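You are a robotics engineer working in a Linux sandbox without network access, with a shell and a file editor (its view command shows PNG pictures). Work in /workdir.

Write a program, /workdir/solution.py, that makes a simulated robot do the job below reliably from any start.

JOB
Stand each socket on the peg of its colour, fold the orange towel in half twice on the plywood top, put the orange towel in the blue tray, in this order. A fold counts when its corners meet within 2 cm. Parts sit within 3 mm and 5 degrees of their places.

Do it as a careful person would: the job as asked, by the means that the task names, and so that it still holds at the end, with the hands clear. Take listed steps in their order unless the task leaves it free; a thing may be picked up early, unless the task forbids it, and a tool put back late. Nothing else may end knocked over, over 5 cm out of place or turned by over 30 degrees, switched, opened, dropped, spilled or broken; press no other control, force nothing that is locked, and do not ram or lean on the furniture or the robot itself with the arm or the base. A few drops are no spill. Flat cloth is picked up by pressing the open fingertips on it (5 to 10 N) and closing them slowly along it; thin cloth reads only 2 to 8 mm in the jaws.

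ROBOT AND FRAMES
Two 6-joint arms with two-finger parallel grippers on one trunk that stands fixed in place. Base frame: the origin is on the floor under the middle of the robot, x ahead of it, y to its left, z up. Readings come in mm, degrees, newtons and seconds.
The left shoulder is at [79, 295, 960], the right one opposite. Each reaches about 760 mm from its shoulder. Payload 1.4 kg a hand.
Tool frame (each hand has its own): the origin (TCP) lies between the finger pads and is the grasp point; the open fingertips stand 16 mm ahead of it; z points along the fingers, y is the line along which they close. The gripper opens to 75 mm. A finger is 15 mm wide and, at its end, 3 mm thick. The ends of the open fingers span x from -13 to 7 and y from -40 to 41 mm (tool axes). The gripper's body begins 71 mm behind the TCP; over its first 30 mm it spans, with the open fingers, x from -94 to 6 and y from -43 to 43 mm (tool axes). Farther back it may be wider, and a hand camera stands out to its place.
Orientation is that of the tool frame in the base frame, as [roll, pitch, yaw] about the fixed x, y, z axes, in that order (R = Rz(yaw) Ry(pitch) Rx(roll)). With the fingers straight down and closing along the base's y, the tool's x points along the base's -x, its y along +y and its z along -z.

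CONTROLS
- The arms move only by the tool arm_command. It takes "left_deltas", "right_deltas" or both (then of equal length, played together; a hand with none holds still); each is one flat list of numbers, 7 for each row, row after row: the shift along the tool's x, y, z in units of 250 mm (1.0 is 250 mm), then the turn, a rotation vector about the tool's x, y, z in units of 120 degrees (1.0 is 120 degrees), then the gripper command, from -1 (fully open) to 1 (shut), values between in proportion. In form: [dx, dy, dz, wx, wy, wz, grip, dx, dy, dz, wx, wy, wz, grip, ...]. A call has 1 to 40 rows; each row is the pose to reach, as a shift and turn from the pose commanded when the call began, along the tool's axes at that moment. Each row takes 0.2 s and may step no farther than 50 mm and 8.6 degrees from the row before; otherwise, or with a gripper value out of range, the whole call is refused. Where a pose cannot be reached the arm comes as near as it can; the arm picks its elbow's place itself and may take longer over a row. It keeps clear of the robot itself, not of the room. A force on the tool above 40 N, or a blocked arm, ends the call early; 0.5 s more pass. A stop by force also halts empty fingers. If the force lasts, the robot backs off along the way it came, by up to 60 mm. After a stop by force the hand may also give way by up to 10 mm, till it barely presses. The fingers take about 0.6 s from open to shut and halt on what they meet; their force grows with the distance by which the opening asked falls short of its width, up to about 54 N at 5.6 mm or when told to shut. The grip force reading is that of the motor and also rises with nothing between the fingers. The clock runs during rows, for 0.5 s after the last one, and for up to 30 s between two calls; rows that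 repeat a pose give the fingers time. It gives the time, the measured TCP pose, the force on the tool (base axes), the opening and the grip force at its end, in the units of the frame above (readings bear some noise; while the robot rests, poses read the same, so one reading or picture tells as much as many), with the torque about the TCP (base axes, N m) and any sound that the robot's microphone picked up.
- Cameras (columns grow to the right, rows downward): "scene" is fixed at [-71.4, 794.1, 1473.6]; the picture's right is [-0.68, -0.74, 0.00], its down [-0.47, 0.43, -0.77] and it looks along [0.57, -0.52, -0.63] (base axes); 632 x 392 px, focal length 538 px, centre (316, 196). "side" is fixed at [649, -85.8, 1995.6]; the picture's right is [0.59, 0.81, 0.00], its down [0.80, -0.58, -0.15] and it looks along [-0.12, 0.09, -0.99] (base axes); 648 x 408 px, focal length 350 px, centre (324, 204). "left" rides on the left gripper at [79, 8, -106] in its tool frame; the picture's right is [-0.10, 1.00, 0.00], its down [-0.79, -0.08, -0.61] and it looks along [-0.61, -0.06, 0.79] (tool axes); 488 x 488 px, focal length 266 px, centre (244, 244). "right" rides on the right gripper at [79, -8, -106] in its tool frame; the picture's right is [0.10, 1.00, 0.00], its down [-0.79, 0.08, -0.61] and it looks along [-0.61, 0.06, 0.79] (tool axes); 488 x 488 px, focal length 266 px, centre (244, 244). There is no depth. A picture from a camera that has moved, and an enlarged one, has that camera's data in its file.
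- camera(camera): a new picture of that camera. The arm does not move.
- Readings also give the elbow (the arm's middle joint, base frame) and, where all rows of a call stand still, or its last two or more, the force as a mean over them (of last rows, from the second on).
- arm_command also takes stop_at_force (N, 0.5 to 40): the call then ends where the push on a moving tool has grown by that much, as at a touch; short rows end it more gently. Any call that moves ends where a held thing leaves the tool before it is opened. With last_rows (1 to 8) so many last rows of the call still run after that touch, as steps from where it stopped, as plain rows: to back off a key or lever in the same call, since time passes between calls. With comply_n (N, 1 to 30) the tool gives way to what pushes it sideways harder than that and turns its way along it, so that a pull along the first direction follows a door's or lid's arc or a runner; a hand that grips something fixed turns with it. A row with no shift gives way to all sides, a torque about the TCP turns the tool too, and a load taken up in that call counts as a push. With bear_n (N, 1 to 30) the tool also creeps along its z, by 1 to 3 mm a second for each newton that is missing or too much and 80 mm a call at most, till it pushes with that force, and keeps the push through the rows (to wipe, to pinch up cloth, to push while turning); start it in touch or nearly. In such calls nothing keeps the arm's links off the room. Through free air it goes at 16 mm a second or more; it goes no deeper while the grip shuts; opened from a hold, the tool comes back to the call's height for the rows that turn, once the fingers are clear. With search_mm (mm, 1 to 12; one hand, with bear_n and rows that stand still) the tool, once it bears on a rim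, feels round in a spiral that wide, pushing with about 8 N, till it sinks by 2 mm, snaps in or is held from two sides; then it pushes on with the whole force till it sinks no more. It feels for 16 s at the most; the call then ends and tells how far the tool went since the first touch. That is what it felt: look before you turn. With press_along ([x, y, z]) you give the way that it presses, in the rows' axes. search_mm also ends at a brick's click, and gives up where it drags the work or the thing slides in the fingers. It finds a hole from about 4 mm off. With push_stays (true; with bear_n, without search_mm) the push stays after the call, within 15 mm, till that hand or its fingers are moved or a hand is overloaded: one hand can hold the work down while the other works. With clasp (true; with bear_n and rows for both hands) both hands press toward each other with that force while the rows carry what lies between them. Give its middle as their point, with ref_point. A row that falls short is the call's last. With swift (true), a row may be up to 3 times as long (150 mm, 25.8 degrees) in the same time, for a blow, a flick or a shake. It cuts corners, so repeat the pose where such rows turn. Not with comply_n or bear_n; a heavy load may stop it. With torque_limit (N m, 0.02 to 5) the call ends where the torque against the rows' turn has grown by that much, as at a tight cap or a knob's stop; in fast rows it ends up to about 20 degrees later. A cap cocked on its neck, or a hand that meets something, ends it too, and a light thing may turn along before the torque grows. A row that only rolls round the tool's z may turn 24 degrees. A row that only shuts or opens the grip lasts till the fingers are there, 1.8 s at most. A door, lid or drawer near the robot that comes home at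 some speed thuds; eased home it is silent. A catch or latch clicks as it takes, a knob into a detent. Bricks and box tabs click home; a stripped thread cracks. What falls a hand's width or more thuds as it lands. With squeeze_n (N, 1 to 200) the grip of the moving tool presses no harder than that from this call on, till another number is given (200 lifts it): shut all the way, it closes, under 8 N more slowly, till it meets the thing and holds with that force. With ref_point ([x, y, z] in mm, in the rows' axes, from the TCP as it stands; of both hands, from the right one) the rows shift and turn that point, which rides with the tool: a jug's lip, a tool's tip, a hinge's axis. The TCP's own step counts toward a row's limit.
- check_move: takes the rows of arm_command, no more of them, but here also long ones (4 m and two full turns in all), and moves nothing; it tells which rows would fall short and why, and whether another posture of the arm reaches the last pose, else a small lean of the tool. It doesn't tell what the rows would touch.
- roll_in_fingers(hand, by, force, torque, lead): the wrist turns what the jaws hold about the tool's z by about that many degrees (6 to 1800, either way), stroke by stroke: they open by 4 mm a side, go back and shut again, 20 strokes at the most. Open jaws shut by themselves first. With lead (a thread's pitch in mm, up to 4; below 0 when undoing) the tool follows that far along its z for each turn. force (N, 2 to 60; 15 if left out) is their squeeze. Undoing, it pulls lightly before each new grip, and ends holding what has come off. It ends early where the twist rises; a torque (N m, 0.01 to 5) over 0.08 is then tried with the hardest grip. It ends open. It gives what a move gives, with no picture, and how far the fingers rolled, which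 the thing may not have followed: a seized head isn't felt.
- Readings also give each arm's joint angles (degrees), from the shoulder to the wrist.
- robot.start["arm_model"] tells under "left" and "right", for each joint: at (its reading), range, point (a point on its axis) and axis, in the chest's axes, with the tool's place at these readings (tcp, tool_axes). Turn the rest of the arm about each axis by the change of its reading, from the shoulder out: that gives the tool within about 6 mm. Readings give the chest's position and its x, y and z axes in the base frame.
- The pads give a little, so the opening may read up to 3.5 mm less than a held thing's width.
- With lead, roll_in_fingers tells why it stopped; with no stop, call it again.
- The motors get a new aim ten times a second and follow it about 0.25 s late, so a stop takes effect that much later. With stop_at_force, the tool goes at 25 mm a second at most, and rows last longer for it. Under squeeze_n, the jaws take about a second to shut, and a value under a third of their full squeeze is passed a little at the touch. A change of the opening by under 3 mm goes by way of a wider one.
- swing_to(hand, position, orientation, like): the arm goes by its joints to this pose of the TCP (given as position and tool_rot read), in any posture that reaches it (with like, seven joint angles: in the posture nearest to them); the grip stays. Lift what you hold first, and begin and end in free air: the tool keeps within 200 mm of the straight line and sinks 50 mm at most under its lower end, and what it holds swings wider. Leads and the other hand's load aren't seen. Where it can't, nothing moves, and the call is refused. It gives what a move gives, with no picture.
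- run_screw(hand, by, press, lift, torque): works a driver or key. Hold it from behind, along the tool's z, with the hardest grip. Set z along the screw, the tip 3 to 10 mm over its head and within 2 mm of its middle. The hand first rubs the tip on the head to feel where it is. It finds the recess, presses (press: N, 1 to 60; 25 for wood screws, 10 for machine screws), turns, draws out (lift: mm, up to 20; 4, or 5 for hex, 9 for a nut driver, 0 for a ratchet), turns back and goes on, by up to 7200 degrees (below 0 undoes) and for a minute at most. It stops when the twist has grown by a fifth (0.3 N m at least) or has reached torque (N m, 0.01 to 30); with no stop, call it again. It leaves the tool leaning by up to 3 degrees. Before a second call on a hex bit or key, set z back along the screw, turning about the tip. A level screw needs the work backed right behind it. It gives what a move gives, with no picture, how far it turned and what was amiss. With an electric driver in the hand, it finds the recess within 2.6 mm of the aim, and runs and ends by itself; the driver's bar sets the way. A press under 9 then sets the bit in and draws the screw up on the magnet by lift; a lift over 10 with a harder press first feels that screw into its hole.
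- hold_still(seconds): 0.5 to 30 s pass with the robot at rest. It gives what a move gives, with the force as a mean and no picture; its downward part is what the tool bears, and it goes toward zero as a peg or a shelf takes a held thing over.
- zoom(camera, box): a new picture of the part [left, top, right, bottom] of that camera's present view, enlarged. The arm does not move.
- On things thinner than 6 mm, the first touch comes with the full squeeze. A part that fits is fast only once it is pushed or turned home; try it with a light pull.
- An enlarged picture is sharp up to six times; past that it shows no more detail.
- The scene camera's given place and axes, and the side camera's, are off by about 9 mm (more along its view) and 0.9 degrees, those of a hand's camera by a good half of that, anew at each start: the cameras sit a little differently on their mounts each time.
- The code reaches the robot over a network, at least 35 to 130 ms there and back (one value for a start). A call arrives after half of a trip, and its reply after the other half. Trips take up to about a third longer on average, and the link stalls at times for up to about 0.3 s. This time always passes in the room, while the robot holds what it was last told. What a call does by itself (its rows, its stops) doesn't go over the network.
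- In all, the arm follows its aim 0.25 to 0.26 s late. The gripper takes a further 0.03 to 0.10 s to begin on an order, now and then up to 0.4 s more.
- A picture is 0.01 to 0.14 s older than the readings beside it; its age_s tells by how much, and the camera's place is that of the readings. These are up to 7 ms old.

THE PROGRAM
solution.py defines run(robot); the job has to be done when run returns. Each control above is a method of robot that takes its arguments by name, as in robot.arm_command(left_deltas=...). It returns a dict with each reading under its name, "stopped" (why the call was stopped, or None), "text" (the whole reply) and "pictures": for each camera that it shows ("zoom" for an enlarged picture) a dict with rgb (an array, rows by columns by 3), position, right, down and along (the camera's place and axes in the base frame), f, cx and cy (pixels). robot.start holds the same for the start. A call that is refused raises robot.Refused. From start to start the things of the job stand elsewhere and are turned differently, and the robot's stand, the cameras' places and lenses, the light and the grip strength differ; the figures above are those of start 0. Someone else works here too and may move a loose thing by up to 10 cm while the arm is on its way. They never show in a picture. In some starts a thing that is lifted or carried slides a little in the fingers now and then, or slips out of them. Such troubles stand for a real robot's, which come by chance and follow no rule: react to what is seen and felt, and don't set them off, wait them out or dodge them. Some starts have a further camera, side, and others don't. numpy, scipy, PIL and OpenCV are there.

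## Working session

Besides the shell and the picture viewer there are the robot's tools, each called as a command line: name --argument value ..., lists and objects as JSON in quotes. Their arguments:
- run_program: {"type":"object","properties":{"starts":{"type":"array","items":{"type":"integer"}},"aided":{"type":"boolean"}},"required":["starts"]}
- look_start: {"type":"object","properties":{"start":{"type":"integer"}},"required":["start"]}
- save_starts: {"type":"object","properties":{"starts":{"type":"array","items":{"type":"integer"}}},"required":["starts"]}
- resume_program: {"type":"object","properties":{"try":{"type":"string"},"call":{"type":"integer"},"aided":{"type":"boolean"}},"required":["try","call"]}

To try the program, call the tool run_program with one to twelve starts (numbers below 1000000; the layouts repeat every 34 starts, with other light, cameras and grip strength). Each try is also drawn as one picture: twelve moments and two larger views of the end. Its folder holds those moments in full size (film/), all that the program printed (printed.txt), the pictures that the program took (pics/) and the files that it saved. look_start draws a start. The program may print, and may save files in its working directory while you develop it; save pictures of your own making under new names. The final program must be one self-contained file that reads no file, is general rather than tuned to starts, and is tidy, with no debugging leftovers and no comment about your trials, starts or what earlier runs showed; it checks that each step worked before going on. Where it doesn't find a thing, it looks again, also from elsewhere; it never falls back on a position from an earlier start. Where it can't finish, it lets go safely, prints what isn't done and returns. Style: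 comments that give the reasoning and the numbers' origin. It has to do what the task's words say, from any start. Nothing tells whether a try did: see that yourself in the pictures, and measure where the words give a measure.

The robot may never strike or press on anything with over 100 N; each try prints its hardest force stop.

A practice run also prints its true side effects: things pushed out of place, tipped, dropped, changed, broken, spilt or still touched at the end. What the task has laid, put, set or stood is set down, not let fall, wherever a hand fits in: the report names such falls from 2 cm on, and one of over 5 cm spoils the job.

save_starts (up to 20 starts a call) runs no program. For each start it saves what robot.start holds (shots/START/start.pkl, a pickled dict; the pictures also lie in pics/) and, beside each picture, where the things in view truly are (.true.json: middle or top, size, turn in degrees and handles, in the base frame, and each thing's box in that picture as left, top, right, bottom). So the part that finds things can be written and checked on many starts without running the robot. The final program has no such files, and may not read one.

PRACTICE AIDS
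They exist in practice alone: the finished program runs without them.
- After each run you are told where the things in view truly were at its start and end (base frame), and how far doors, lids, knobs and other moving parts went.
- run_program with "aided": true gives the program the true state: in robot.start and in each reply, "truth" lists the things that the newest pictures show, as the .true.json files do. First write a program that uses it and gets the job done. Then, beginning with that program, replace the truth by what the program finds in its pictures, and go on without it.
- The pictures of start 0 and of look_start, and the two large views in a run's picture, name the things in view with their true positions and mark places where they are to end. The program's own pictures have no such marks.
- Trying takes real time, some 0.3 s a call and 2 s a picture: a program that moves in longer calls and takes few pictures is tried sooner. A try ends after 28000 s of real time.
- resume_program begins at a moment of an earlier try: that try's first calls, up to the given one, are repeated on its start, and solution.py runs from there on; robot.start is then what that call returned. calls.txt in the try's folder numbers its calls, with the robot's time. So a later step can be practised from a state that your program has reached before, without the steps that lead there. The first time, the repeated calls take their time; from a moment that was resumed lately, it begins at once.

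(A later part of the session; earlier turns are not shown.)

run_program --starts '[199,200,201,202,203,204,205,206,207,208,209,226]'

```text
start 199: the program ran to its end; ended at 386 s after 268 calls; force stops 0; side effects: none; picture: runs/023_start199/film.png
truly, at the start (base frame, mm): orange banded socket middle [321.0, 479.0, 754.0], turned -12.0 degrees; purple banded socket middle [266.0, 457.0, 754.0], turned 174.0 degrees; yellow banded socket middle [284.0, 237.0, 754.0], turned -36.0 degrees; green banded socket middle [417.0, 496.0, 754.0], turned 84.0 degrees; blue banded socket middle [259.0, 366.0, 754.0], turned -110.0 degrees; red banded socket middle [343.0, 184.0, 754.0], turned 171.0 degrees; white banded socket middle [278.0, 180.0, 754.0], turned -150.0 degrees; orange towel middle [430.0, -35.0, 736.0], its own corners [[250.0, 129.0, 736.0], [295.0, -238.0, 736.0], [610.0, -200.0, 736.0], [564.0, 167.0, 736.0]], 99% lying open; plywood top top [480.0, -20.0, 735.0], turned -90.0 degrees; blue tray top [504.0, -396.0, 739.0], turned -87.0 degrees; socket set leaflet middle [614.0, 394.0, 868.0], turned -91.0 degrees
truly, at the end (base frame, mm): orange banded socket middle [453.0, 429.0, 766.0], turned -28.0 degrees; purple banded socket middle [453.0, 395.0, 766.0], turned 129.0 degrees; yellow banded socket middle [453.0, 359.0, 766.0], turned -13.0 degrees; green banded socket middle [454.0, 322.0, 766.0], turned 59.0 degrees; blue banded socket middle [454.0, 284.0, 766.0], turned -130.0 degrees; red banded socket middle [454.0, 245.0, 766.0], turned -176.0 degrees; white banded socket middle [454.0, 202.0, 766.0], turned -135.0 degrees; orange towel middle [500.0, -399.0, 743.0], its own corners [[563.0,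 -300.0, 741.0], [561.0, -296.0, 742.0], [561.0, -299.0, 745.0], [566.0, -303.0, 740.0]], 26% lying open; plywood top top [480.0, -20.0, 735.0], turned -90.0 degrees; blue tray top [504.0, -396.0, 739.0], turned -87.0 degrees; blue tray middle [504.0, -396.0, 750.0], turned -87.0 degrees; socket set leaflet middle [614.0, 394.0, 868.0], turned -91.0 degrees

start 200: the program ran to its end; ended at 400 s after 251 calls; force stops 0; side effects: none; picture: runs/023_start200/film.png
truly, at the start (base frame, mm): orange banded socket middle [518.0, 356.0, 754.0], turned 124.0 degrees; purple banded socket middle [478.0, 170.0, 754.0], turned -9.0 degrees; yellow banded socket middle [392.0, 391.0, 754.0], turned 153.0 degrees; green banded socket middle [468.0, 113.0, 754.0], turned 100.0 degrees; blue banded socket middle [544.0, 290.0, 754.0], turned -159.0 degrees; red banded socket middle [513.0, 500.0, 754.0], turned -94.0 degrees; white banded socket middle [475.0, 297.0, 754.0], turned -9.0 degrees; orange towel middle [580.0, -85.0, 736.0], its own corners [[400.0, 79.0, 736.0], [445.0, -288.0, 736.0], [760.0, -250.0, 736.0], [714.0, 117.0, 736.0]], 99% lying open; plywood top top [630.0, -70.0, 735.0], turned -90.0 degrees; blue tray top [672.0, -467.0, 739.0], turned -77.0 degrees
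truly, at the end (base frame, mm): orange banded socket middle [604.0, 379.0, 766.0], turned 125.0 degrees; purple banded socket middle [604.0, 345.0, 766.0], turned 12.0 degrees; yellow banded socket middle [603.0, 309.0, 766.0], turned 138.0 degrees; green banded socket middle [604.0, 272.0, 766.0], turned 121.0 degrees; blue banded socket middle [604.0, 234.0, 766.0], turned -164.0 degrees; red banded socket middle [604.0, 195.0, 766.0], turned -129.0 degrees; white banded socket middle [604.0, 152.0, 766.0], turned -24.0 degrees; orange towel middle [660.0, -467.0, 743.0], its own corners [[736.0, -383.0, 741.0], [740.0, -378.0, 742.0], [738.0, -379.0, 746.0], [741.0, -386.0, 740.0]], 26% lying open; plywood top top [630.0, -70.0, 735.0], turned -90.0 degrees; blue tray top [672.0, -467.0, 739.0], turned -77.0 degrees

start 201: the program ran to its end; ended at 439 s after 284 calls; force stops 0; side effects: none; picture: runs/023_start201/film.png
truly, at the start (base frame, mm): orange banded socket middle [445.0, 84.0, 754.0], turned -158.0 degrees; purple banded socket middle [404.0, 274.0, 754.0], turned -34.0 degrees; yellow banded socket middle [453.0, 198.0, 754.0], turned -175.0 degrees; green banded socket middle [453.0, 311.0, 754.0], turned 16.0 degrees; blue banded socket middle [352.0, 329.0, 754.0], turned -91.0 degrees; red banded socket middle [459.0, 262.0, 754.0], turned 76.0 degrees; white banded socket middle [375.0, 172.0, 754.0], turned 19.0 degrees; orange towel middle [530.0, -135.0, 736.0], its own corners [[350.0, 29.0, 736.0], [394.0, -338.0, 736.0], [710.0, -300.0, 736.0], [664.0, 67.0, 736.0]], 99% lying open; plywood top top [580.0, -120.0, 735.0], turned -90.0 degrees; blue tray top [500.0, -510.0, 739.0], turned -79.0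 degrees
truly, at the end (base frame, mm): orange banded socket middle [553.0, 329.0, 766.0], turned -125.0 degrees; purple banded socket middle [554.0, 295.0, 766.0], turned -31.0 degrees; yellow banded socket middle [553.0, 259.0, 766.0], turned -165.0 degrees; green banded socket middle [554.0, 222.0, 766.0], turned -14.0 degrees; blue banded socket middle [554.0, 184.0, 766.0], turned -110.0 degrees; red banded socket middle [554.0, 145.0, 766.0], turned 65.0 degrees; white banded socket middle [553.0, 102.0, 766.0], turned 17.0 degrees; orange towel middle [504.0, -509.0, 743.0], its own corners [[560.0, -410.0, 741.0], [569.0, -407.0, 742.0], [568.0, -410.0, 744.0], [563.0, -411.0, 740.0]], 27% lying open; plywood top top [580.0, -120.0, 735.0], turned -90.0 degrees; blue tray top [500.0, -510.0, 739.0], turned -79.0 degrees; blue tray middle [500.0, -510.0, 750.0], turned -79.0 degrees

start 202: the program ran to its end; ended at 391 s after 254 calls; force stops 0; side effects: none; picture: runs/023_start202/film.png
truly, at the start (base frame, mm): orange banded socket middle [349.0, 224.0, 754.0], turned 126.0 degrees; purple banded socket middle [421.0, 323.0, 754.0], turned -10.0 degrees; yellow banded socket middle [499.0, 488.0, 754.0], turned -129.0 degrees; green banded socket middle [334.0, 471.0, 754.0], turned 85.0 degrees; blue banded socket middle [437.0, 208.0, 754.0], turned -47.0 degrees; red banded socket middle [374.0, 378.0, 754.0], turned 50.0 degrees; white banded socket middle [373.0, 285.0, 754.0], turned -17.0 degrees; orange towel middle [480.0, -35.0, 736.0], its own corners [[300.0, 129.0, 736.0], [345.0, -238.0, 736.0], [660.0, -200.0, 736.0], [614.0, 167.0, 736.0]], 99% lying open; plywood top top [530.0, -20.0, 735.0],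 turned -90.0 degrees; blue tray top [577.0, -395.0, 739.0], turned -79.0 degrees
truly, at the end (base frame, mm): orange banded socket middle [504.0, 429.0, 766.0], turned 157.0 degrees; purple banded socket middle [504.0, 394.0, 766.0], turned -1.0 degrees; yellow banded socket middle [505.0, 359.0, 766.0], turned -144.0 degrees; green banded socket middle [504.0, 323.0, 766.0], turned 56.0 degrees; blue banded socket middle [504.0, 283.0, 766.0], turned -56.0 degrees; red banded socket middle [504.0, 243.0, 766.0], turned 27.0 degrees; white banded socket middle [504.0, 202.0, 766.0], turned -26.0 degrees; orange towel middle [568.0, -393.0, 743.0], its own corners [[635.0, -297.0, 741.0], [632.0, -294.0, 742.0], [631.0, -296.0, 746.0], [637.0, -301.0, 740.0]], 26% lying open; plywood top top [530.0, -20.0, 735.0], turned -90.0 degrees; blue tray top [577.0, -395.0, 739.0], turned -79.0 degrees; blue tray middle [577.0, -395.0, 750.0], turned -79.0 degrees; socket set leaflet middle [684.0, 385.0, 868.0], turned -90.0 degrees

start 203: the program ran to its end; ended at 457 s after 288 calls; force stops 0; side effects: none; picture: runs/023_start203/film.png
truly, at the start (base frame, mm): orange banded socket middle [352.0, 437.0, 754.0], turned -166.0 degrees; purple banded socket middle [416.0, 259.0, 754.0], turned -177.0 degrees; yellow banded socket middle [390.0, 311.0, 754.0], turned 178.0 degrees; green banded socket middle [456.0, 426.0, 754.0], turned 55.0 degrees; blue banded socket middle [364.0, 218.0, 754.0], turned -103.0 degrees; red banded socket middle [541.0, 609.0, 754.0], turned 51.0 degrees; white banded socket middle [372.0, 371.0, 754.0], turned 24.0 degrees; orange towel middle [530.0, 15.0, 736.0], its own corners [[350.0, 179.0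, 736.0], [395.0, -188.0, 736.0], [710.0, -150.0, 736.0], [664.0, 217.0, 736.0]], 99% lying open; plywood top top [580.0, 30.0, 735.0], turned -90.0 degrees; blue tray top [506.0, -380.0, 739.0], turned -88.0 degrees
truly, at the end (base frame, mm): orange banded socket middle [554.0, 480.0, 766.0], turned -168.0 degrees; purple banded socket middle [554.0, 445.0, 766.0], turned -155.0 degrees; yellow banded socket middle [554.0, 408.0, 766.0], turned -172.0 degrees; green banded socket middle [554.0, 372.0, 766.0], turned 46.0 degrees; blue banded socket middle [554.0, 335.0, 766.0], turned -91.0 degrees; red banded socket middle [554.0, 295.0, 766.0], turned -1.0 degrees; white banded socket middle [554.0, 252.0, 766.0], turned 2.0 degrees; orange towel middle [497.0, -389.0, 743.0], its own corners [[565.0, -298.0, 741.0], [573.0, -296.0, 742.0], [571.0, -296.0, 744.0], [567.0, -301.0, 740.0]], 26% lying open; plywood top top [580.0, 30.0, 735.0], turned -90.0 degrees; blue tray top [506.0, -380.0, 739.0], turned -88.0 degrees; blue tray middle [506.0, -380.0, 750.0], turned -88.0 degrees

start 204: the program ran to its end; ended at 413 s after 255 calls; force stops 0; side effects: none; picture: runs/023_start204/film.png
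truly, at the start (base frame, mm): orange banded socket middle [354.0, 391.0, 754.0], turned 40.0 degrees; purple banded socket middle [463.0, 305.0, 754.0], turned -70.0 degrees; yellow banded socket middle [406.0, 165.0, 754.0], turned 175.0 degrees; green banded socket middle [435.0, 350.0, 754.0], turned -17.0 degrees; blue banded socket middle [372.0, 215.0, 754.0], turned 150.0 degrees; red banded socket middle [399.0, 481.0, 754.0], turned -172.0 degrees; white banded socket middle [436.0, 412.0, 754.0], turned -25.0 degrees; orange towel middle [530.0, -35.0, 736.0], its own corners [[350.0, 129.0, 736.0], [395.0, -238.0, 736.0], [710.0, -200.0, 736.0], [664.0, 167.0, 736.0]], 99% lying open; plywood top top [580.0, -20.0, 735.0], turned -90.0 degrees; blue tray top [621.0, -439.0, 739.0], turned -87.0 degrees; socket set leaflet middle [705.0, 391.0, 868.0], turned -89.0 degrees
truly, at the end (base frame, mm): orange banded socket middle [554.0, 428.0, 766.0], turned 38.0 degrees; purple banded socket middle [554.0, 394.0, 766.0], turned -60.0 degrees; yellow banded socket middle [554.0, 358.0, 766.0], turned -156.0 degrees; green banded socket middle [554.0, 323.0, 766.0], turned -22.0 degrees; blue banded socket middle [554.0, 285.0, 766.0], turned 164.0 degrees; red banded socket middle [554.0, 245.0, 766.0], turned 154.0 degrees; white banded socket middle [554.0, 203.0, 766.0], turned -53.0 degrees; orange towel middle [612.0, -435.0, 743.0], its own corners [[698.0, -359.0, 741.0], [698.0, -353.0, 743.0], [697.0, -355.0, 745.0], [701.0, -363.0, 740.0]], 26% lying open; plywood top top [580.0, -20.0, 735.0], turned -90.0 degrees; blue tray top [621.0, -439.0, 739.0], turned -87.0 degrees; blue tray middle [621.0, -439.0, 750.0], turned -87.0 degrees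; socket set leaflet middle [705.0, 391.0, 868.0], turned -89.0 degrees

start 205: the program ran to its end; ended at 429 s after 259 calls; force stops 0; side effects: none; picture: runs/023_start205/film.png
truly, at the start (base frame, mm): orange banded socket middle [438.0, 337.0, 754.0], turned -89.0 degrees; purple banded socket middle [406.0, 266.0, 754.0], turned 160.0 degrees; yellow banded socket middle [514.0, 394.0, 754.0], turned -169.0 degrees; green banded socket middle [535.0, 225.0, 754.0], turned -122.0 degrees; blue banded socket middle [474.0, 550.0, 754.0], turned 178.0 degrees; red banded socket middle [522.0, 310.0, 754.0], turned -94.0 degrees; white banded socket middle [530.0, 502.0, 754.0], turned -23.0 degrees; orange towel middle [580.0, 15.0, 736.0], its own corners [[400.0, 179.0, 736.0], [445.0, -188.0, 736.0], [760.0, -150.0, 736.0], [714.0, 217.0, 736.0]], 99% lying open; plywood top top [630.0, 30.0, 735.0], turned -90.0 degrees; blue tray top [576.0, -365.0, 739.0], turned -92.0 degrees
truly, at the end (base frame, mm): orange banded socket middle [605.0, 479.0, 766.0], turned -76.0 degrees; purple banded socket middle [604.0, 444.0, 766.0], turned -179.0 degrees; yellow banded socket middle [605.0, 408.0, 766.0], turned -169.0 degrees; green banded socket middle [604.0, 371.0, 766.0], turned -105.0 degrees; blue banded socket middle [604.0, 334.0, 766.0], turned 151.0 degrees; red banded socket middle [604.0, 295.0, 766.0], turned -96.0 degrees; white banded socket middle [605.0, 252.0, 766.0], turned -50.0 degrees; orange towel middle [574.0, -358.0, 743.0], its own corners [[657.0, -283.0, 741.0], [669.0, -284.0, 740.0], [667.0, -283.0, 743.0], [662.0, -288.0, 740.0]], 26% lying open; plywood top top [630.0, 30.0, 735.0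], turned -90.0 degrees; blue tray top [576.0, -365.0, 739.0], turned -92.0 degrees; blue tray middle [576.0, -365.0, 750.0], turned -92.0 degrees

start 206: the program ran to its end; ended at 419 s after 244 calls; force stops 0; side effects: none; picture: runs/023_start206/film.png
truly, at the start (base frame, mm): orange banded socket middle [388.0, 375.0, 754.0], turned 93.0 degrees; purple banded socket middle [527.0, 425.0, 754.0], turned -3.0 degrees; yellow banded socket middle [383.0, 291.0, 754.0], turned -177.0 degrees; green banded socket middle [458.0, 490.0, 754.0], turned 8.0 degrees; blue banded socket middle [427.0, 203.0, 754.0], turned -83.0 degrees; red banded socket middle [462.0, 424.0, 754.0], turned -93.0 degrees; white banded socket middle [469.0, 318.0, 754.0], turned -150.0 degrees; orange towel middle [563.0, 11.0, 736.0], its own corners [[383.0, 175.0, 736.0], [428.0, -192.0, 736.0], [744.0, -154.0, 736.0], [697.0, 214.0, 736.0]], 99% lying open; plywood top top [630.0, 30.0, 735.0], turned -90.0 degrees; blue tray top [523.0, -377.0, 739.0], turned -92.0 degrees
truly, at the end (base frame, mm): orange banded socket middle [604.0, 480.0, 766.0], turned 98.0 degrees; purple banded socket middle [604.0, 444.0, 766.0], turned -2.0 degrees; yellow banded socket middle [604.0, 408.0, 766.0], turned -166.0 degrees; green banded socket middle [604.0, 372.0, 766.0], turned -6.0 degrees; blue banded socket middle [605.0, 334.0, 766.0], turned -65.0 degrees; red banded socket middle [604.0, 295.0, 766.0], turned -111.0 degrees; white banded socket middle [604.0, 252.0, 766.0], turned -157.0 degrees; orange towel middle [512.0, -391.0, 745.0], its own corners [[581.0, -309.0, 742.0], [593.0, -301.0, 741.0], [592.0, -304.0, 743.0], [584.0, -307.0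, 740.0]], 25% lying open; plywood top top [630.0, 30.0, 735.0], turned -90.0 degrees; blue tray top [523.0, -377.0, 739.0], turned -92.0 degrees; blue tray middle [523.0, -377.0, 750.0], turned -92.0 degrees

start 207: the program ran to its end; ended at 365 s after 241 calls; force stops 0; side effects: none; picture: runs/023_start207/film.png
truly, at the start (base frame, mm): orange banded socket middle [325.0, 280.0, 754.0], turned -61.0 degrees; purple banded socket middle [420.0, 410.0, 754.0], turned 162.0 degrees; yellow banded socket middle [353.0, 348.0, 754.0], turned -1.0 degrees; green banded socket middle [430.0, 209.0, 754.0], turned -9.0 degrees; blue banded socket middle [347.0, 504.0, 754.0], turned 27.0 degrees; red banded socket middle [337.0, 167.0, 754.0], turned -95.0 degrees; white banded socket middle [443.0, 497.0, 754.0], turned 82.0 degrees; orange towel middle [480.0, -35.0, 736.0], its own corners [[300.0, 129.0, 736.0], [345.0, -238.0, 736.0], [660.0, -200.0, 736.0], [614.0, 167.0, 736.0]], 99% lying open; plywood top top [530.0, -20.0, 735.0], turned -90.0 degrees; blue tray top [501.0, -416.0, 739.0], turned -107.0 degrees; socket set leaflet middle [684.0, 385.0, 868.0], turned -90.0 degrees
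truly, at the end (base frame, mm): orange banded socket middle [504.0, 430.0, 766.0], turned -40.0 degrees; purple banded socket middle [504.0, 395.0, 766.0], turned 157.0 degrees; yellow banded socket middle [504.0, 359.0, 766.0], turned -3.0 degrees; green banded socket middle [504.0, 322.0, 766.0], turned 6.0 degrees; blue banded socket middle [505.0, 284.0, 766.0], turned -8.0 degrees; red banded socket middle [504.0, 245.0, 766.0], turned -79.0 degrees; white banded socket middle [504.0, 202.0, 766.0], turned 40.0 degrees; orange towel middle [494.0, -407.0, 743.0], its own corners [[589.0, -344.0, 741.0], [593.0, -339.0, 742.0], [592.0, -339.0, 744.0], [591.0, -347.0, 740.0]], 26% lying open; plywood top top [530.0, -20.0, 735.0], turned -90.0 degrees; blue tray top [501.0, -416.0, 739.0], turned -107.0 degrees; blue tray middle [501.0, -416.0, 750.0], turned -107.0 degrees; socket set leaflet middle [684.0, 385.0, 868.0], turned -90.0 degrees

start 208: the program ran to its end; ended at 439 s after 271 calls; force stops 0; side effects: none; picture: runs/023_start208/film.png
truly, at the start (base frame, mm): orange banded socket middle [489.0, 423.0, 754.0], turned -162.0 degrees; purple banded socket middle [463.0, 214.0, 754.0], turned -61.0 degrees; yellow banded socket middle [515.0, 231.0, 754.0], turned 33.0 degrees; green banded socket middle [427.0, 420.0, 754.0], turned -121.0 degrees; blue banded socket middle [504.0, 359.0, 754.0], turned 17.0 degrees; red banded socket middle [505.0, 489.0, 754.0], turned 119.0 degrees; white banded socket middle [417.0, 343.0, 754.0], turned 33.0 degrees; orange towel middle [580.0, 15.0, 736.0], its own corners [[400.0, 179.0, 736.0], [445.0, -188.0, 736.0], [760.0, -150.0, 736.0], [714.0, 217.0, 736.0]],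 99% lying open; plywood top top [630.0, 30.0, 735.0], turned -90.0 degrees; blue tray top [571.0, -385.0, 739.0], turned -104.0 degrees
truly, at the end (base frame, mm): orange banded socket middle [604.0, 479.0, 766.0], turned -162.0 degrees; purple banded socket middle [604.0, 444.0, 766.0], turned -30.0 degrees; yellow banded socket middle [605.0, 409.0, 766.0], turned 52.0 degrees; green banded socket middle [605.0, 372.0, 766.0], turned -134.0 degrees; blue banded socket middle [604.0, 334.0, 766.0], turned 13.0 degrees; red banded socket middle [604.0, 295.0, 766.0], turned 105.0 degrees; white banded socket middle [605.0, 252.0, 766.0], turned 23.0 degrees; orange towel middle [559.0, -374.0, 743.0], its own corners [[656.0, -317.0, 741.0], [666.0, -316.0, 741.0], [665.0, -316.0, 744.0], [656.0, -320.0, 740.0]], 27% lying open; plywood top top [630.0, 30.0, 735.0], turned -90.0 degrees; blue tray top [571.0, -385.0, 739.0], turned -104.0 degrees; blue tray middle [571.0, -385.0, 750.0], turned -104.0 degrees

start 209: the program ran to its end; ended at 360 s after 236 calls; force stops 0; side effects: none; picture: runs/023_start209/film.png
truly, at the start (base frame, mm): orange banded socket middle [442.0, 241.0, 754.0], turned 121.0 degrees; purple banded socket middle [446.0, 399.0, 754.0], turned -100.0 degrees; yellow banded socket middle [395.0, 208.0, 754.0], turned -178.0 degrees; green banded socket middle [574.0, 497.0, 754.0], turned 84.0 degrees; blue banded socket middle [449.0, 168.0, 754.0], turned 169.0 degrees; red banded socket middle [382.0, 436.0, 754.0], turned -177.0 degrees; white banded socket middle [443.0, 499.0, 754.0], turned 2.0 degrees; orange towel middle [530.0, -35.0, 736.0], its own corners [[350.0, 129.0, 736.0],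 [395.0, -238.0, 736.0], [710.0, -200.0, 736.0], [664.0, 167.0, 736.0]], 99% lying open; plywood top top [580.0, -20.0, 735.0], turned -90.0 degrees; blue tray top [564.0, -414.0, 739.0], turned -75.0 degrees
truly, at the end (base frame, mm): orange banded socket middle [554.0, 429.0, 766.0], turned 146.0 degrees; purple banded socket middle [554.0, 394.0, 766.0], turned -104.0 degrees; yellow banded socket middle [554.0, 358.0, 766.0], turned -159.0 degrees; green banded socket middle [554.0, 322.0, 766.0], turned 67.0 degrees; blue banded socket middle [554.0, 284.0, 766.0], turned -174.0 degrees; red banded socket middle [554.0, 245.0, 766.0], turned 154.0 degrees; white banded socket middle [554.0, 202.0, 766.0], turned -38.0 degrees; orange towel middle [427.0, 87.0, 739.0], its own corners [[500.0, 163.0, 737.0], [516.0, 178.0, 736.0], [516.0, 176.0, 739.0], [505.0, 159.0, 736.0]], 28% lying open; plywood top top [580.0, -20.0, 735.0], turned -90.0 degrees; blue tray top [564.0, -414.0, 739.0], turned -75.0 degrees; blue tray middle [564.0, -414.0, 750.0], turned -75.0 degrees

start 226: the program ran to its end; ended at 423 s after 291 calls; force stops 0; side effects: none; picture: runs/023_start226/film.png
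truly, at the start (base frame, mm): orange banded socket middle [360.0, 418.0, 754.0], turned -12.0 degrees; purple banded socket middle [284.0, 426.0, 754.0], turned -123.0 degrees; yellow banded socket middle [320.0, 167.0, 754.0], turned -56.0 degrees; green banded socket middle [367.0, 337.0, 754.0], turned 7.0 degrees; blue banded socket middle [351.0, 284.0, 754.0], turned -12.0 degrees; red banded socket middle [380.0, 140.0, 754.0], turned 143.0 degrees; white banded socket middle [397.0, 505.0, 754.0], turned -53.0 degrees; orange towel middle [480.0, -85.0, 736.0], its own corners [[300.0, 79.0, 736.0], [345.0, -288.0, 736.0], [660.0, -250.0, 736.0], [614.0, 117.0, 736.0]], 99% lying open; plywood top top [530.0, -70.0, 735.0], turned -90.0 degrees; blue tray top [445.0, -459.0, 739.0], turned -101.0 degrees; socket set leaflet middle [666.0, 337.0, 868.0], turned -92.0 degrees
truly, at the end (base frame, mm): orange banded socket middle [504.0, 378.0, 766.0], turned -23.0 degrees; purple banded socket middle [504.0, 345.0, 766.0], turned -167.0 degrees; yellow banded socket middle [504.0, 309.0, 766.0], turned -28.0 degrees; green banded socket middle [503.0, 272.0, 766.0], turned -43.0 degrees; blue banded socket middle [504.0, 235.0, 766.0], turned -17.0 degrees; red banded socket middle [504.0, 195.0, 766.0], turned 160.0 degrees; white banded socket middle [504.0, 152.0, 766.0], turned -102.0 degrees; orange towel middle [439.0, -463.0, 743.0], its own corners [[524.0, -384.0, 741.0], [525.0, -381.0, 742.0], [524.0, -383.0, 746.0], [525.0, -388.0, 740.0]], 26% lying open; plywood top top [530.0, -70.0, 735.0], turned -90.0 degrees; blue tray top [445.0, -459.0, 739.0], turned -101.0 degrees; blue tray middle [445.0, -459.0, 750.0], turned -101.0 degrees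; socket set leaflet middle [666.0, 337.0, 868.0], turned -92.0 degrees
```

```bash
cd /workdir && tail -n 80 runs/023_start209/out.txt
```

```text
0 {}
24 rail [7, 6, 6, 7, 6, 6, 6] [-0.   0.   0.2  2.6 -1.3  3.   8.5 -3.2 -8.6  0.   0.3  0.1  0.4] 0.26
28 survey 1 {} {4: (477, 1.0), 2: (444, 1.0), 0: (502, 1.0), 1: (600, 1.0), 5: (584, 0.8), 6: (671, 0.9)}
34 orange held 20.5 [-0.9  0.5 -0.7] 0.98
37   hover [ 0.1 -0.4  0.1] [0.5 0.7] 0.91 2 [-1.  -1.4 20.8]
39   down [-0.2  1.3 -0.4] [-0.1 -0.8  0.7]
42   seat [-0.6 -0.2  0. ] 0.95 [   0.  -106.8    0. ]
48 purple held 20.5 [-1.6 -0.1  2. ] 0.95
52   hover [ 1.4 -0.2  1.1] [ 0.7 -0.2] 0.76 3 [ 0.3  1.3 19.6]
54   down [-0.2 -0.2  1.9] [0.8 0.3 0.9]
57   seat [-1.3 -0.9  0.5] 0.8 [  0.  -72.6   0. ]
63 yellow held 21.7 [-1.4 -0.7  1.2] 1.0
67   hover [ 1.4 -0.3 -0.6] [ 0.2 -0. ] 0.92 3 [-1.7  1.  20.9]
70   down [ 0.2 -1.3 -0.9] [-0.1 -0.2  0.5]
73   seat [-0.8 -0.9 -0.1] 0.86 [  0. -37.   0.]
81 survey 3 {} {4: (476, 1.0), 5: (582, 0.8), 6: (669, 1.0), 3: (758, 0.4)}
87 green held 23.2 [ 1.4 -0.1  3.3] 0.83
90   hover [ 0.3 -0.1  1. ] [ 0.1 -0.1] 0.88 3 [-1.5 -0.  19.3]
93   down [ 1.5 -0.3 11.3] [-1.6  0.1  4.9]
97   hover [-0.1  0.1  0.1] [ 0.2 -0.2] 0.88 3 [ 0.6  1.  22.5]
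99   down [ 0.3 -0.1 -1. ] [0.1 0.1 1.6]
102   seat [-0.3  0.1  0.2] 0.79 [0. 0. 0.]
108 blue held 25.8 [ 0.6 -1.2 -1.5] 1.0
112   hover [ 0.8 -0.6  0.1] [-0.1  1.1] 0.94 3 [ 0.4 -1.7 21.2]
116   down [-0.5  1.   0.3] [ 0.6 -0.6  0.1]
119   seat [-1.1  0.3  0.1] 0.79 [ 0.  38.4  0. ]
125 red held 29.6 [-0.7 -0.2  0.7] 1.0
128   hover [ 1.3 -0.   0.3] [-0.3 -0.3] 0.95 3 [ 0.8  1.2 19.3]
131   down [ 0.  -0.8  0.9] [1.1 1.1 0.1]
134   seat [-0.6  0.6  0.4] 0.92 [ 0.  78.2  0. ]
140 white held 31.9 [-1.6  0.8  0.1] 1.0
143   hover [1.1 0.1 0.8] [ 1.3 -1.1] 0.83 2 [-1.5  1.4 18.7]
147   down [-0.4 -0.  -1.7] [ 1.  -0.2  2.3]
150   seat [-0.7 -0.4  0.1] 0.95 [  0.  119.4   0. ]
152   seat [-0.5 -0.5  0.2] 0.95 [   0.  -106.8    0. ]
152   seat [-1.1 -0.8  0.6] 0.88 [  0.  -72.6   0. ]
152   seat [-0.6 -0.7  0.1] 0.95 [  0. -37.   0.]
154   seat [-0.5  0.1  0.7] 0.94 [0. 0. 0.]
154   seat [-0.9  0.9  0.5] 0.92 [ 0.  38.4  0. ]
154   seat [-0.2  1.1  0.6] 0.97 [ 0.  78.2  0. ]
156   seat [-0.7 -0.6  0. ] 0.95 [  0.  119.4   0. ]
156 check {0, 1, 2, 3, 4, 5, 6}
179 cal [3, 3, 3, 3, 2, 1, 2] [-0.   0.   0.1  5.5 -1.  -2.9  8.8 -1.  -1.3 -0.   0.1 -0.1 -0.8] 0.74
187 towel [368. 314. 366. 316.]
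192   at [-0.1 -0.1  2.5]
193   touch [-1.6 -1.1  2.1] -0.17 [ 0.7 -1.   8.2]
194   pinch left 2.3 [2.  0.  2.5]
198   at [-2.5  1.2 -0.4]
199   touch [-4.2  2.6 -1.3] 0.31 [0.5 0.4 9.1]
200   pinch right 2.3 [-0.6  3.8 -1.1]
204   far left 2.3 [1.5 1.9 0. ]
205   far right 2.3 [-6.7  1.6  0. ]
206   laid [-0.3  0.3  8.3] [ 2.   2.5 10.7]
212 towel [374. 160. 366. 156.]
214   corner [-0.4  1.7  0. ]
217   at [-1.7  0.1 -0. ]
218   touch [-2.4  0.  -1.3] 3.65 [0.7 1.  8.9]
219   pinch right 5.3 [-4.4 -0.6 -1.6]
221   w 4.2
222   left behind 0.0
224   far right 4.2 [10.1 11.   0. ]
225   laid [-0.6  0.6 16.9]
230 towel [204. 174. 190. 151.]
232 towel [207. 175. 198. 152.]
234 towel [205. 174. 194. 149.]
Stopped: the towel's corners do not meet. Not done: the second fold, the towel in the tray.
```

```bash
cd /workdir && cat src/i_towel.py src/y_main.py
```

```text
# ---------------------------------------------------------------- folding the towel

LAYER = 1.0             # mm that a layer of the towel reads in the jaws; a pleat has two
FIRST_SPAN = 42         # the fingers' opening for pinching up one layer,
SECOND_SPAN = 50        # and two, which need more cloth to buckle
ON_WOOD = 5             # how far outside the edge the outer finger is set: twice the aim's error


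def facing_in(arm, heading):
    """Tool axes for the first fold: closing along `heading`, the wrists leaning apart."""
    return hand_axes(heading - 90 * arm.side, 10)


class Towel:
    """Folds the towel away from the robot, then to the left, and draws it into the tray."""

    def __init__(self, rig, middle):
        self.rig, self.middle = rig, middle
        self.sides = self.whole = None  # near, right, far and left side: as last seen, and unfolded

    def outline_of(self, guess, mask_of, z, offsets):
        """Look straight along the table at a thing, and again if it was not in the middle."""
        rig, arm = self.rig, self.rig.right
        arm.grip = grip_for(75)
        for _ in range(3):
            views = [rig.look_at(arm, guess + offset * X, 340 + abs(offset), 0, -bearing(guess - arm.base), above=22)
                     for offset in offsets]
            outline = footprint(views, mask_of, z)[0]
            if outline is None or length(middle_of(outline) - guess) < 35:
                break
            guess = middle_of(outline)
        return outline

    def survey(self, offsets=(0,)):
        """The towel's corners: near left, near right, far right, far left."""
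        outline = self.outline_of(self.middle, cloth_mask, TABLE + 2, offsets)
        if outline is None:
            guess = find_roughly(self.rig, self.rig.right, cloth_mask, TOWEL_AREA / 4, "towel")
            outline = self.outline_of(guess, cloth_mask, TABLE + 2, offsets)
        if outline is None:
            raise Trouble("the towel is out of the hand camera's sight")
        self.middle, corners = middle_of(outline), quadrangle(outline)
        corners = np.roll(corners, -np.argmax(corners @ (Y - X)), 0)
        self.sides = length(corners - np.roll(corners, -1, 0))
        note('towel', self.sides.round())  #D
        return corners

    def confirm(self, shares, slack):
        """Check that the sides have shrunk to these shares of the whole towel's."""
        for offsets in (0,), (40,), (-40,):
            corners = self.survey(offsets)
            if (abs(self.sides - np.tile(shares, 2) * self.whole) < np.tile(slack, 2)).all():
                return corners
        raise Trouble("the towel's corners do not meet")

    def glide(self, hands, forward, way, step):
        """Move fingertips, {arm: (spot, axes)}, through (mm forward of the spot, mm high)."""
        return self.rig.follow({arm: [tip_pose(arm, at_height(spot + ahead * forward, TABLE + height), axes)
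                                      for ahead, height in way] for arm, (spot, axes) in hands.items()}, step)

    def carry(self, hands, forward, way, step):
        """Glide with the cloth. A pleat that settles in the jaws stops a call, so then go on."""
        for _ in range(3):
            stopped = self.glide(hands, forward, way, step)
            if min(arm.width for arm in hands) < LAYER / 2:
                raise Trouble("the towel has slipped from the fingers")
            if not stopped:
                return
            done = min((tip_of(arm) - spot) @ forward for arm, (spot, _) in hands.items())
            way = [point for point in way[:-1] if point[0] > done] + [way[-1]]
        raise Trouble(stopped)

    def release(self, arm, opening):
        self.rig.open_to({arm: opening}, 4)
        self.glide({arm: (tip_of(arm), arm.pose()[1])}, X, [(0, 85)], 15)

    def fold_over(self, hands, corners, forward, arc, pile):
        """Lay the held edge on the opposite one, which lies `pile` mm thick.

        Each hand aims by the corner under it as its own camera shows it, so its errors
        cancel. The pleat is opened short of the edge, and the rear finger unrolls it.
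        """
        across = np.cross(Z, forward)
        seen = {}
        for way in arc, [(-40, 40 + pile)], [(-75, 80)]:
            self.carry(hands, forward, way, 15)
            for arm in set(hands) - set(seen):
                outward = unit(forward + np.sign((corners[arm] - hands[arm][0]) @ across) * across)
                corner = corner_near(self.rig.look(arm), corners[arm], outward, 60)
                note('  far', arm.name, arm.width, None if corner is None else corner - corners[arm])  #D
                if corner is not None:
                    seen[arm] = corner
            if len(seen) == len(hands):
                break
        else:
            raise Trouble("the towel's far corners cannot be made out")
        hands = {arm: (spot + seen[arm] - corners[arm], axes) for arm, (spot, axes) in hands.items()}
        corners.update(seen)
        self.carry(hands, forward, [(-12, 28 + pile), (0, 8 + pile)], 9)
        note('  laid', *[tip_of(arm) - at_height(h[0], TABLE) for arm, h in hands.items()]); tw('laid')  #D
        self.rig.open_to({arm: 26 for arm in hands}, 2)
        self.glide(hands, forward, [(50, 8 + pile)], 10)
        self.glide(hands, forward, [(55, 40), (30, 100)], 20)

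    def pinch_near_corner(self, arm, guess, ahead, axes):
        """Pinch the near edge, one finger on the wood. Gives the corner as this hand's
        camera places it and the pinch's distance from it along the edge, or None.

        A pleat leaves a crease, so it is made away from the corner where the arms have room.
        """
        outward = arm.side * np.cross(Z, ahead)
        for inset, newtons in (55, 6), (35, 8), (20, 10):
            corner = corner_near(self.rig.look(arm), guess, unit(outward - ahead))
            if corner is not None:
                tip = corner + (FIRST_SPAN / 2 - ON_WOOD) * ahead - inset * outward
                if pinch(self.rig, arm, tip, axes, FIRST_SPAN, newtons) > 1.5 * LAYER:
                    return corner, inset
                self.release(arm, FIRST_SPAN)
                guess = corner
            self.glide({arm: (guess - (2 * inset - 60) * outward, axes)}, ahead, [(10, 105)], 25)
        return None

    def take_near_edge(self):
        """Lift the near edge in both hands. Gives the edge's least x, and for each hand how
        far off its camera saw the corner and how far from the corner it holds."""
        rig = self.rig
        for _ in range(3):
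            corners = self.survey((70, -70))
            ahead = unit(corners[2] + corners[3] - corners[0] - corners[1])
            hands, holds = {}, {}
            for arm, corner in zip(rig.arms, corners):
                arm.grip = grip_for(FIRST_SPAN)
                hands[arm] = corner - 25 * arm.side * np.cross(Z, ahead), facing_in(arm, bearing(ahead))
            self.glide(hands, ahead, [(15, 75)], 35)
            for arm, guess in zip(rig.arms, corners):
                held = self.pinch_near_corner(arm, guess, ahead, hands[arm][1])
                if not held:
                    break
                holds[arm] = held[0] - guess, held[1]
            else:
                self.carry({arm: (tip_of(arm), hands[arm][1]) for arm in hands}, ahead, [(0, 20)], 10)
                return corners[:, 0].min(), holds
            for arm in holds:           # the towel may have been moved, so begin anew
                self.release(arm, FIRST_SPAN)
            rig.rest(rig.left)
        raise Trouble("the hands get no hold of the towel")

    def first_fold(self):
        rig = self.rig
        near, holds = self.take_near_edge()
        self.whole = self.sides
        # Drawing the towel in smooths it, squares it to the table and brings it within reach.
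        far = np.array([max(near + 150, 445), self.middle[1] + 5, TABLE + 1])
        hands, far_corners = {}, {}
        for arm, (camera_off, inset) in holds.items():
            far_corners[arm] = far + camera_off + arm.side * (self.whole[0] / 2 + 1) * Y
            # The top layer goes 3 mm to the left: where it overhangs the right edge, the
            # next pinch would catch little of the layer below.
            lay = [ON_WOOD + 1 - FIRST_SPAN, 3 - (inset - 2) * arm.side, 0]
            hands[arm] = far_corners[arm] + lay, facing_in(arm, 0)
        self.carry(hands, X, [(-180, 135)], 15)
        self.fold_over(hands, far_corners, X, [(-121, 125), (-39, 60)], 0)
        rig.rest(rig.left)
        self.middle = at_height(sum(far_corners.values()) / 2 - self.whole[1] / 4 * X, TABLE)
        gaps('fold1', ((0, 3), (1, 2)))  #D
        return self.confirm((1, .5), (35, 16))

    def lies_at(self, corner, left):
        """Whether there is still cloth on the table just inside this far right corner."""
        view, ahead = self.rig.look(self.rig.right), np.cross(left, Z)
        points = [corner + a * left - b * ahead for a in (15, 25, 35) for b in (10, 18, 26)]
        note('  left behind', view.sample(cloth_mask(view).astype(np.float32), view.project(points)).mean())  #D
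        return view.sample(cloth_mask(view).astype(np.float32), view.project(points)).mean() > .5

    def take_right_edge(self, corners):
        """Lift both layers of the right edge. Gives the hand, the far corner and the way left.

        A finger on the cloth would drag the top layer alone. So the hand is tilted by
        4 degrees, the two layers' height over its span. It then bears on the outer finger,
        which pushes both edges up against the inner one.
        """
        rig, arm = self.rig, self.rig.right
        for inset, drift in (90, 0), (75, 20), (100, 25):       # a drift pushes the edges farther
            left = unit(corners[0] + corners[3] - corners[1] - corners[2])
            ahead = np.cross(left, Z)
            axes, arm.grip = hand_axes(bearing(ahead), 0), grip_for(SECOND_SPAN)
            self.glide({arm: (corners[2] + 10 * left, axes)}, ahead, [(10 + drift, 85)], 35)
            corner = corner_near(rig.look(arm), corners[2], unit(ahead - left))
            note('  corner', None if corner is None else corner - corners[2])  #D
            if corner is not None:
                tip = corner + (SECOND_SPAN / 2 - ON_WOOD - 1) * left - inset * ahead
                thickness = pinch(rig, arm, tip, turn(4 * ahead) @ axes, SECOND_SPAN, 7, drift * left)
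                hand = {arm: (tip_of(arm), axes)}
                if thickness > 1.5 * LAYER:
                    self.glide(hand, left, [(0, 20), (15, 35)], 10)
                    self.glide(hand, left, [(60, 85)], 15)
                    note('  w', arm.width); tw('lifted')  #D
                    if arm.width > LAYER and not self.lies_at(corner, left):
                        return hand, corner, left
                # Lay back what was lifted, and stroke the pleat out toward the edge.
                self.glide(hand, left, [(15, 25), (5, 10)], 10)
                rig.open_to({arm: 18}, 2)
                self.glide({arm: (corner - inset * ahead, axes)}, left, [(-10, 8), (-10, 85)], 10)
                gaps('missed', ((0, 3), (1, 2)))  #D
            corners = self.survey()
        raise Trouble("the hand gets no hold of both layers")

    def second_fold(self, corners):
        arm = self.rig.right
        hand, corner, left = self.take_right_edge(corners)
        (spot, axes), ahead = hand[arm], np.cross(left, Z)
        target = {arm: corner + (self.whole[0] - 4) * left}
        # The pleat unrolls by 32 mm; the rest of the span went into pushing the edges inward.
        hand = {arm: (target[arm] + ((spot - corner) @ ahead + 2) * ahead - 32 * left, axes)}
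        self.fold_over(hand, target, left, [(-147, 100), (-62, 65)], 5)
        self.middle = at_height(target[arm] - self.whole[1] / 4 * ahead - self.whole[0] / 4 * left, TABLE)
        gaps('fold2', ((0, 3), (1, 3), (2, 3)))  #D
        self.confirm((.5, .5), (20, 30))

    def find_tray(self, guess):
        """The tray's middle, its axes (x across, y toward the robot's left) and half sizes."""
        outline = self.outline_of(guess, tray_mask, TABLE + TRAY_RIM, (50, -50))
        if outline is None:
            raise Trouble("the tray is out of the hand camera's sight")
        centre, _, yaw = cv2.minAreaRect(outline[:, :2].astype(np.float32))
        axes = turn(wrap(yaw, 90) * Z)
        note('tray', at_height(centre, TABLE) - ttray()[0], np.ptp(outline @ axes, axis=0), wrap(yaw - ttray()[1], 90))  #D
        return at_height(centre, TABLE), axes, np.ptp(outline @ axes, axis=0)[:2] / 2

    def take_folded_edge(self, corners, tray):
        """Grip all layers at the second fold. Gives the hand's axes relative to the towel."""
        rig, arm = self.rig, self.rig.right
        for attempt in range(4):
            edge, ahead = (corners[1] + corners[2]) / 2, unit(corners[2] - corners[1])
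            left = np.cross(Z, ahead)
            if attempt < 2 and outside(tray, edge) > 40:
                body = edge + np.array([a * ahead - b * left for a in (-20, 40, 100) for b in (90, 150)])
                note('room', outside(tray, body).min())  #D
                thickness = scoop(rig, arm, edge, left, 64 if outside(tray, body).min() > 0 else 40)
                hold = hand_axes(0, 0)
            else:
                thickness = pinch(rig, arm, edge + 7 * left, hand_axes(bearing(ahead) + 90, 0), 55, 7)
                hold = hand_axes(90, 0)
            if thickness > (1.5 if attempt else 2.5) * LAYER:
                return ahead, hold
            self.release(arm, 45)
            corners = self.survey()
        raise Trouble("the hand gets no hold of the folded towel")

    def draw_in(self, corners, tray):
        """Draw the towel over the tray's rim by its folded edge. Lifted clear, it would hang
        and tuck its layers under when set down."""
        arm, (centre, frame, _) = self.rig.right, tray
        ahead, hold = self.take_folded_edge(corners, tray)
        spot, inlet = tip_of(arm), -frame[:, 1]
        gaps('pinched', ((0, 3), (1, 3), (2, 3)))  #D
        # At a far tray, the near side of it spares the hand some of its lean.
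        away = at_height(centre + 62 * inlet - arm.base, 0)
        hand = {arm: (centre - np.clip((length(away) - 520) / 5, 0, 25) * unit(away), frame @ hold)}
        try:
            self.carry({arm: (spot, turn(bearing(ahead) * Z) @ hold)}, np.cross(ahead, Z), [(0, 30), (15, 60)], 15)
            self.carry(hand, inlet, [(np.clip((spot - centre) @ inlet + 60, -170, -50), 60), (-40, 60)], 15)
            gaps('rim', ((0, 3), (1, 3), (2, 3)))  #D
            self.carry(hand, inlet, [(35, 45), (65, 18)], 12)
            note('  w', arm.width)  #D
        except Trouble as trouble:      # it can be taken up again where it lies
            print(trouble)
        self.middle = at_height(tip_of(arm) - 70 * inlet, TABLE)
        self.rig.open_to({arm: 40}, 2)
        self.glide({arm: (tip_of(arm), frame @ hold)}, -X, [(0, 40), (25, 100)], 15)

    def to_tray(self):
        rig = self.rig
        rig.rest(rig.right)
        guess = find_roughly(rig, rig.right, tray_mask, TRAY_AREA, "tray")
        for tries_left in 3, 2, 1, 0:
            tray = self.find_tray(guess)
            guess, corners = tray[0], self.survey()
            gaps('end', ((0, 3), (1, 3), (2, 3))); note('inside', outside(tray, corners))  #D
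            if outside(tray, corners).max() < 5:        # a raised edge seems to lie farther out
                break
            if not tries_left:
                raise Trouble("the towel does not lie wholly in the tray")
            self.draw_in(corners, tray)
        self.confirm((.5, .5), (20, 30))


def outside(tray, points):
    """How far points lie outside the tray's rim; below zero inside it."""
    centre, axes, half = tray
    return (abs((points - centre) @ axes)[..., :2] - half).max(-1)


# ---------------------------------------------------------------- the job

def withdraw(rig):
    """Lower any cloth that is still held, let go of it, and take both hands clear."""
    holding = [arm for arm in rig.arms if arm.grip == grip_for(0)]
    if holding:
        rig.follow({arm: [(arm.pose()[0] - max(tip_of(arm)[2] - TABLE - TRAY_RIM, 0) * Z, arm.pose()[1])]
                    for arm in holding}, 10, False)
        rig.open_to({arm: 45 for arm in holding}, 4)
    for arm in rig.arms:
        place, axes = arm.pose()
        rig.follow({arm: [(at_height(place, max(place[2], TABLE + 110)), axes), rig.rest_pose(arm)]})


def run(robot):
    rig = Rig(robot)
    undone = ["the sockets on their pegs", "the first fold", "the second fold", "the towel in the tray"]
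    try:
        rig.rest(*rig.arms)
        Sockets(rig, rig.left, get_ready(rig, rig.left)[0]).run()
        undone.pop(0)
        rig.rest(rig.left)
        towel = Towel(rig, get_ready(rig, rig.right)[1])
        corners = towel.first_fold()
        undone.pop(0)
        towel.second_fold(corners)
        undone.pop(0)
        towel.to_tray()
        print("The job is done.")
    except Exception as trouble:        # whatever it was, the hands still have to let go
        print(f"Stopped: {trouble}. Not done: {', '.join(undone)}.")
    try:
        withdraw(rig)
    except (Trouble, robot.Refused) as trouble:
        print(f"The hands may not be clear: {trouble}.")
```

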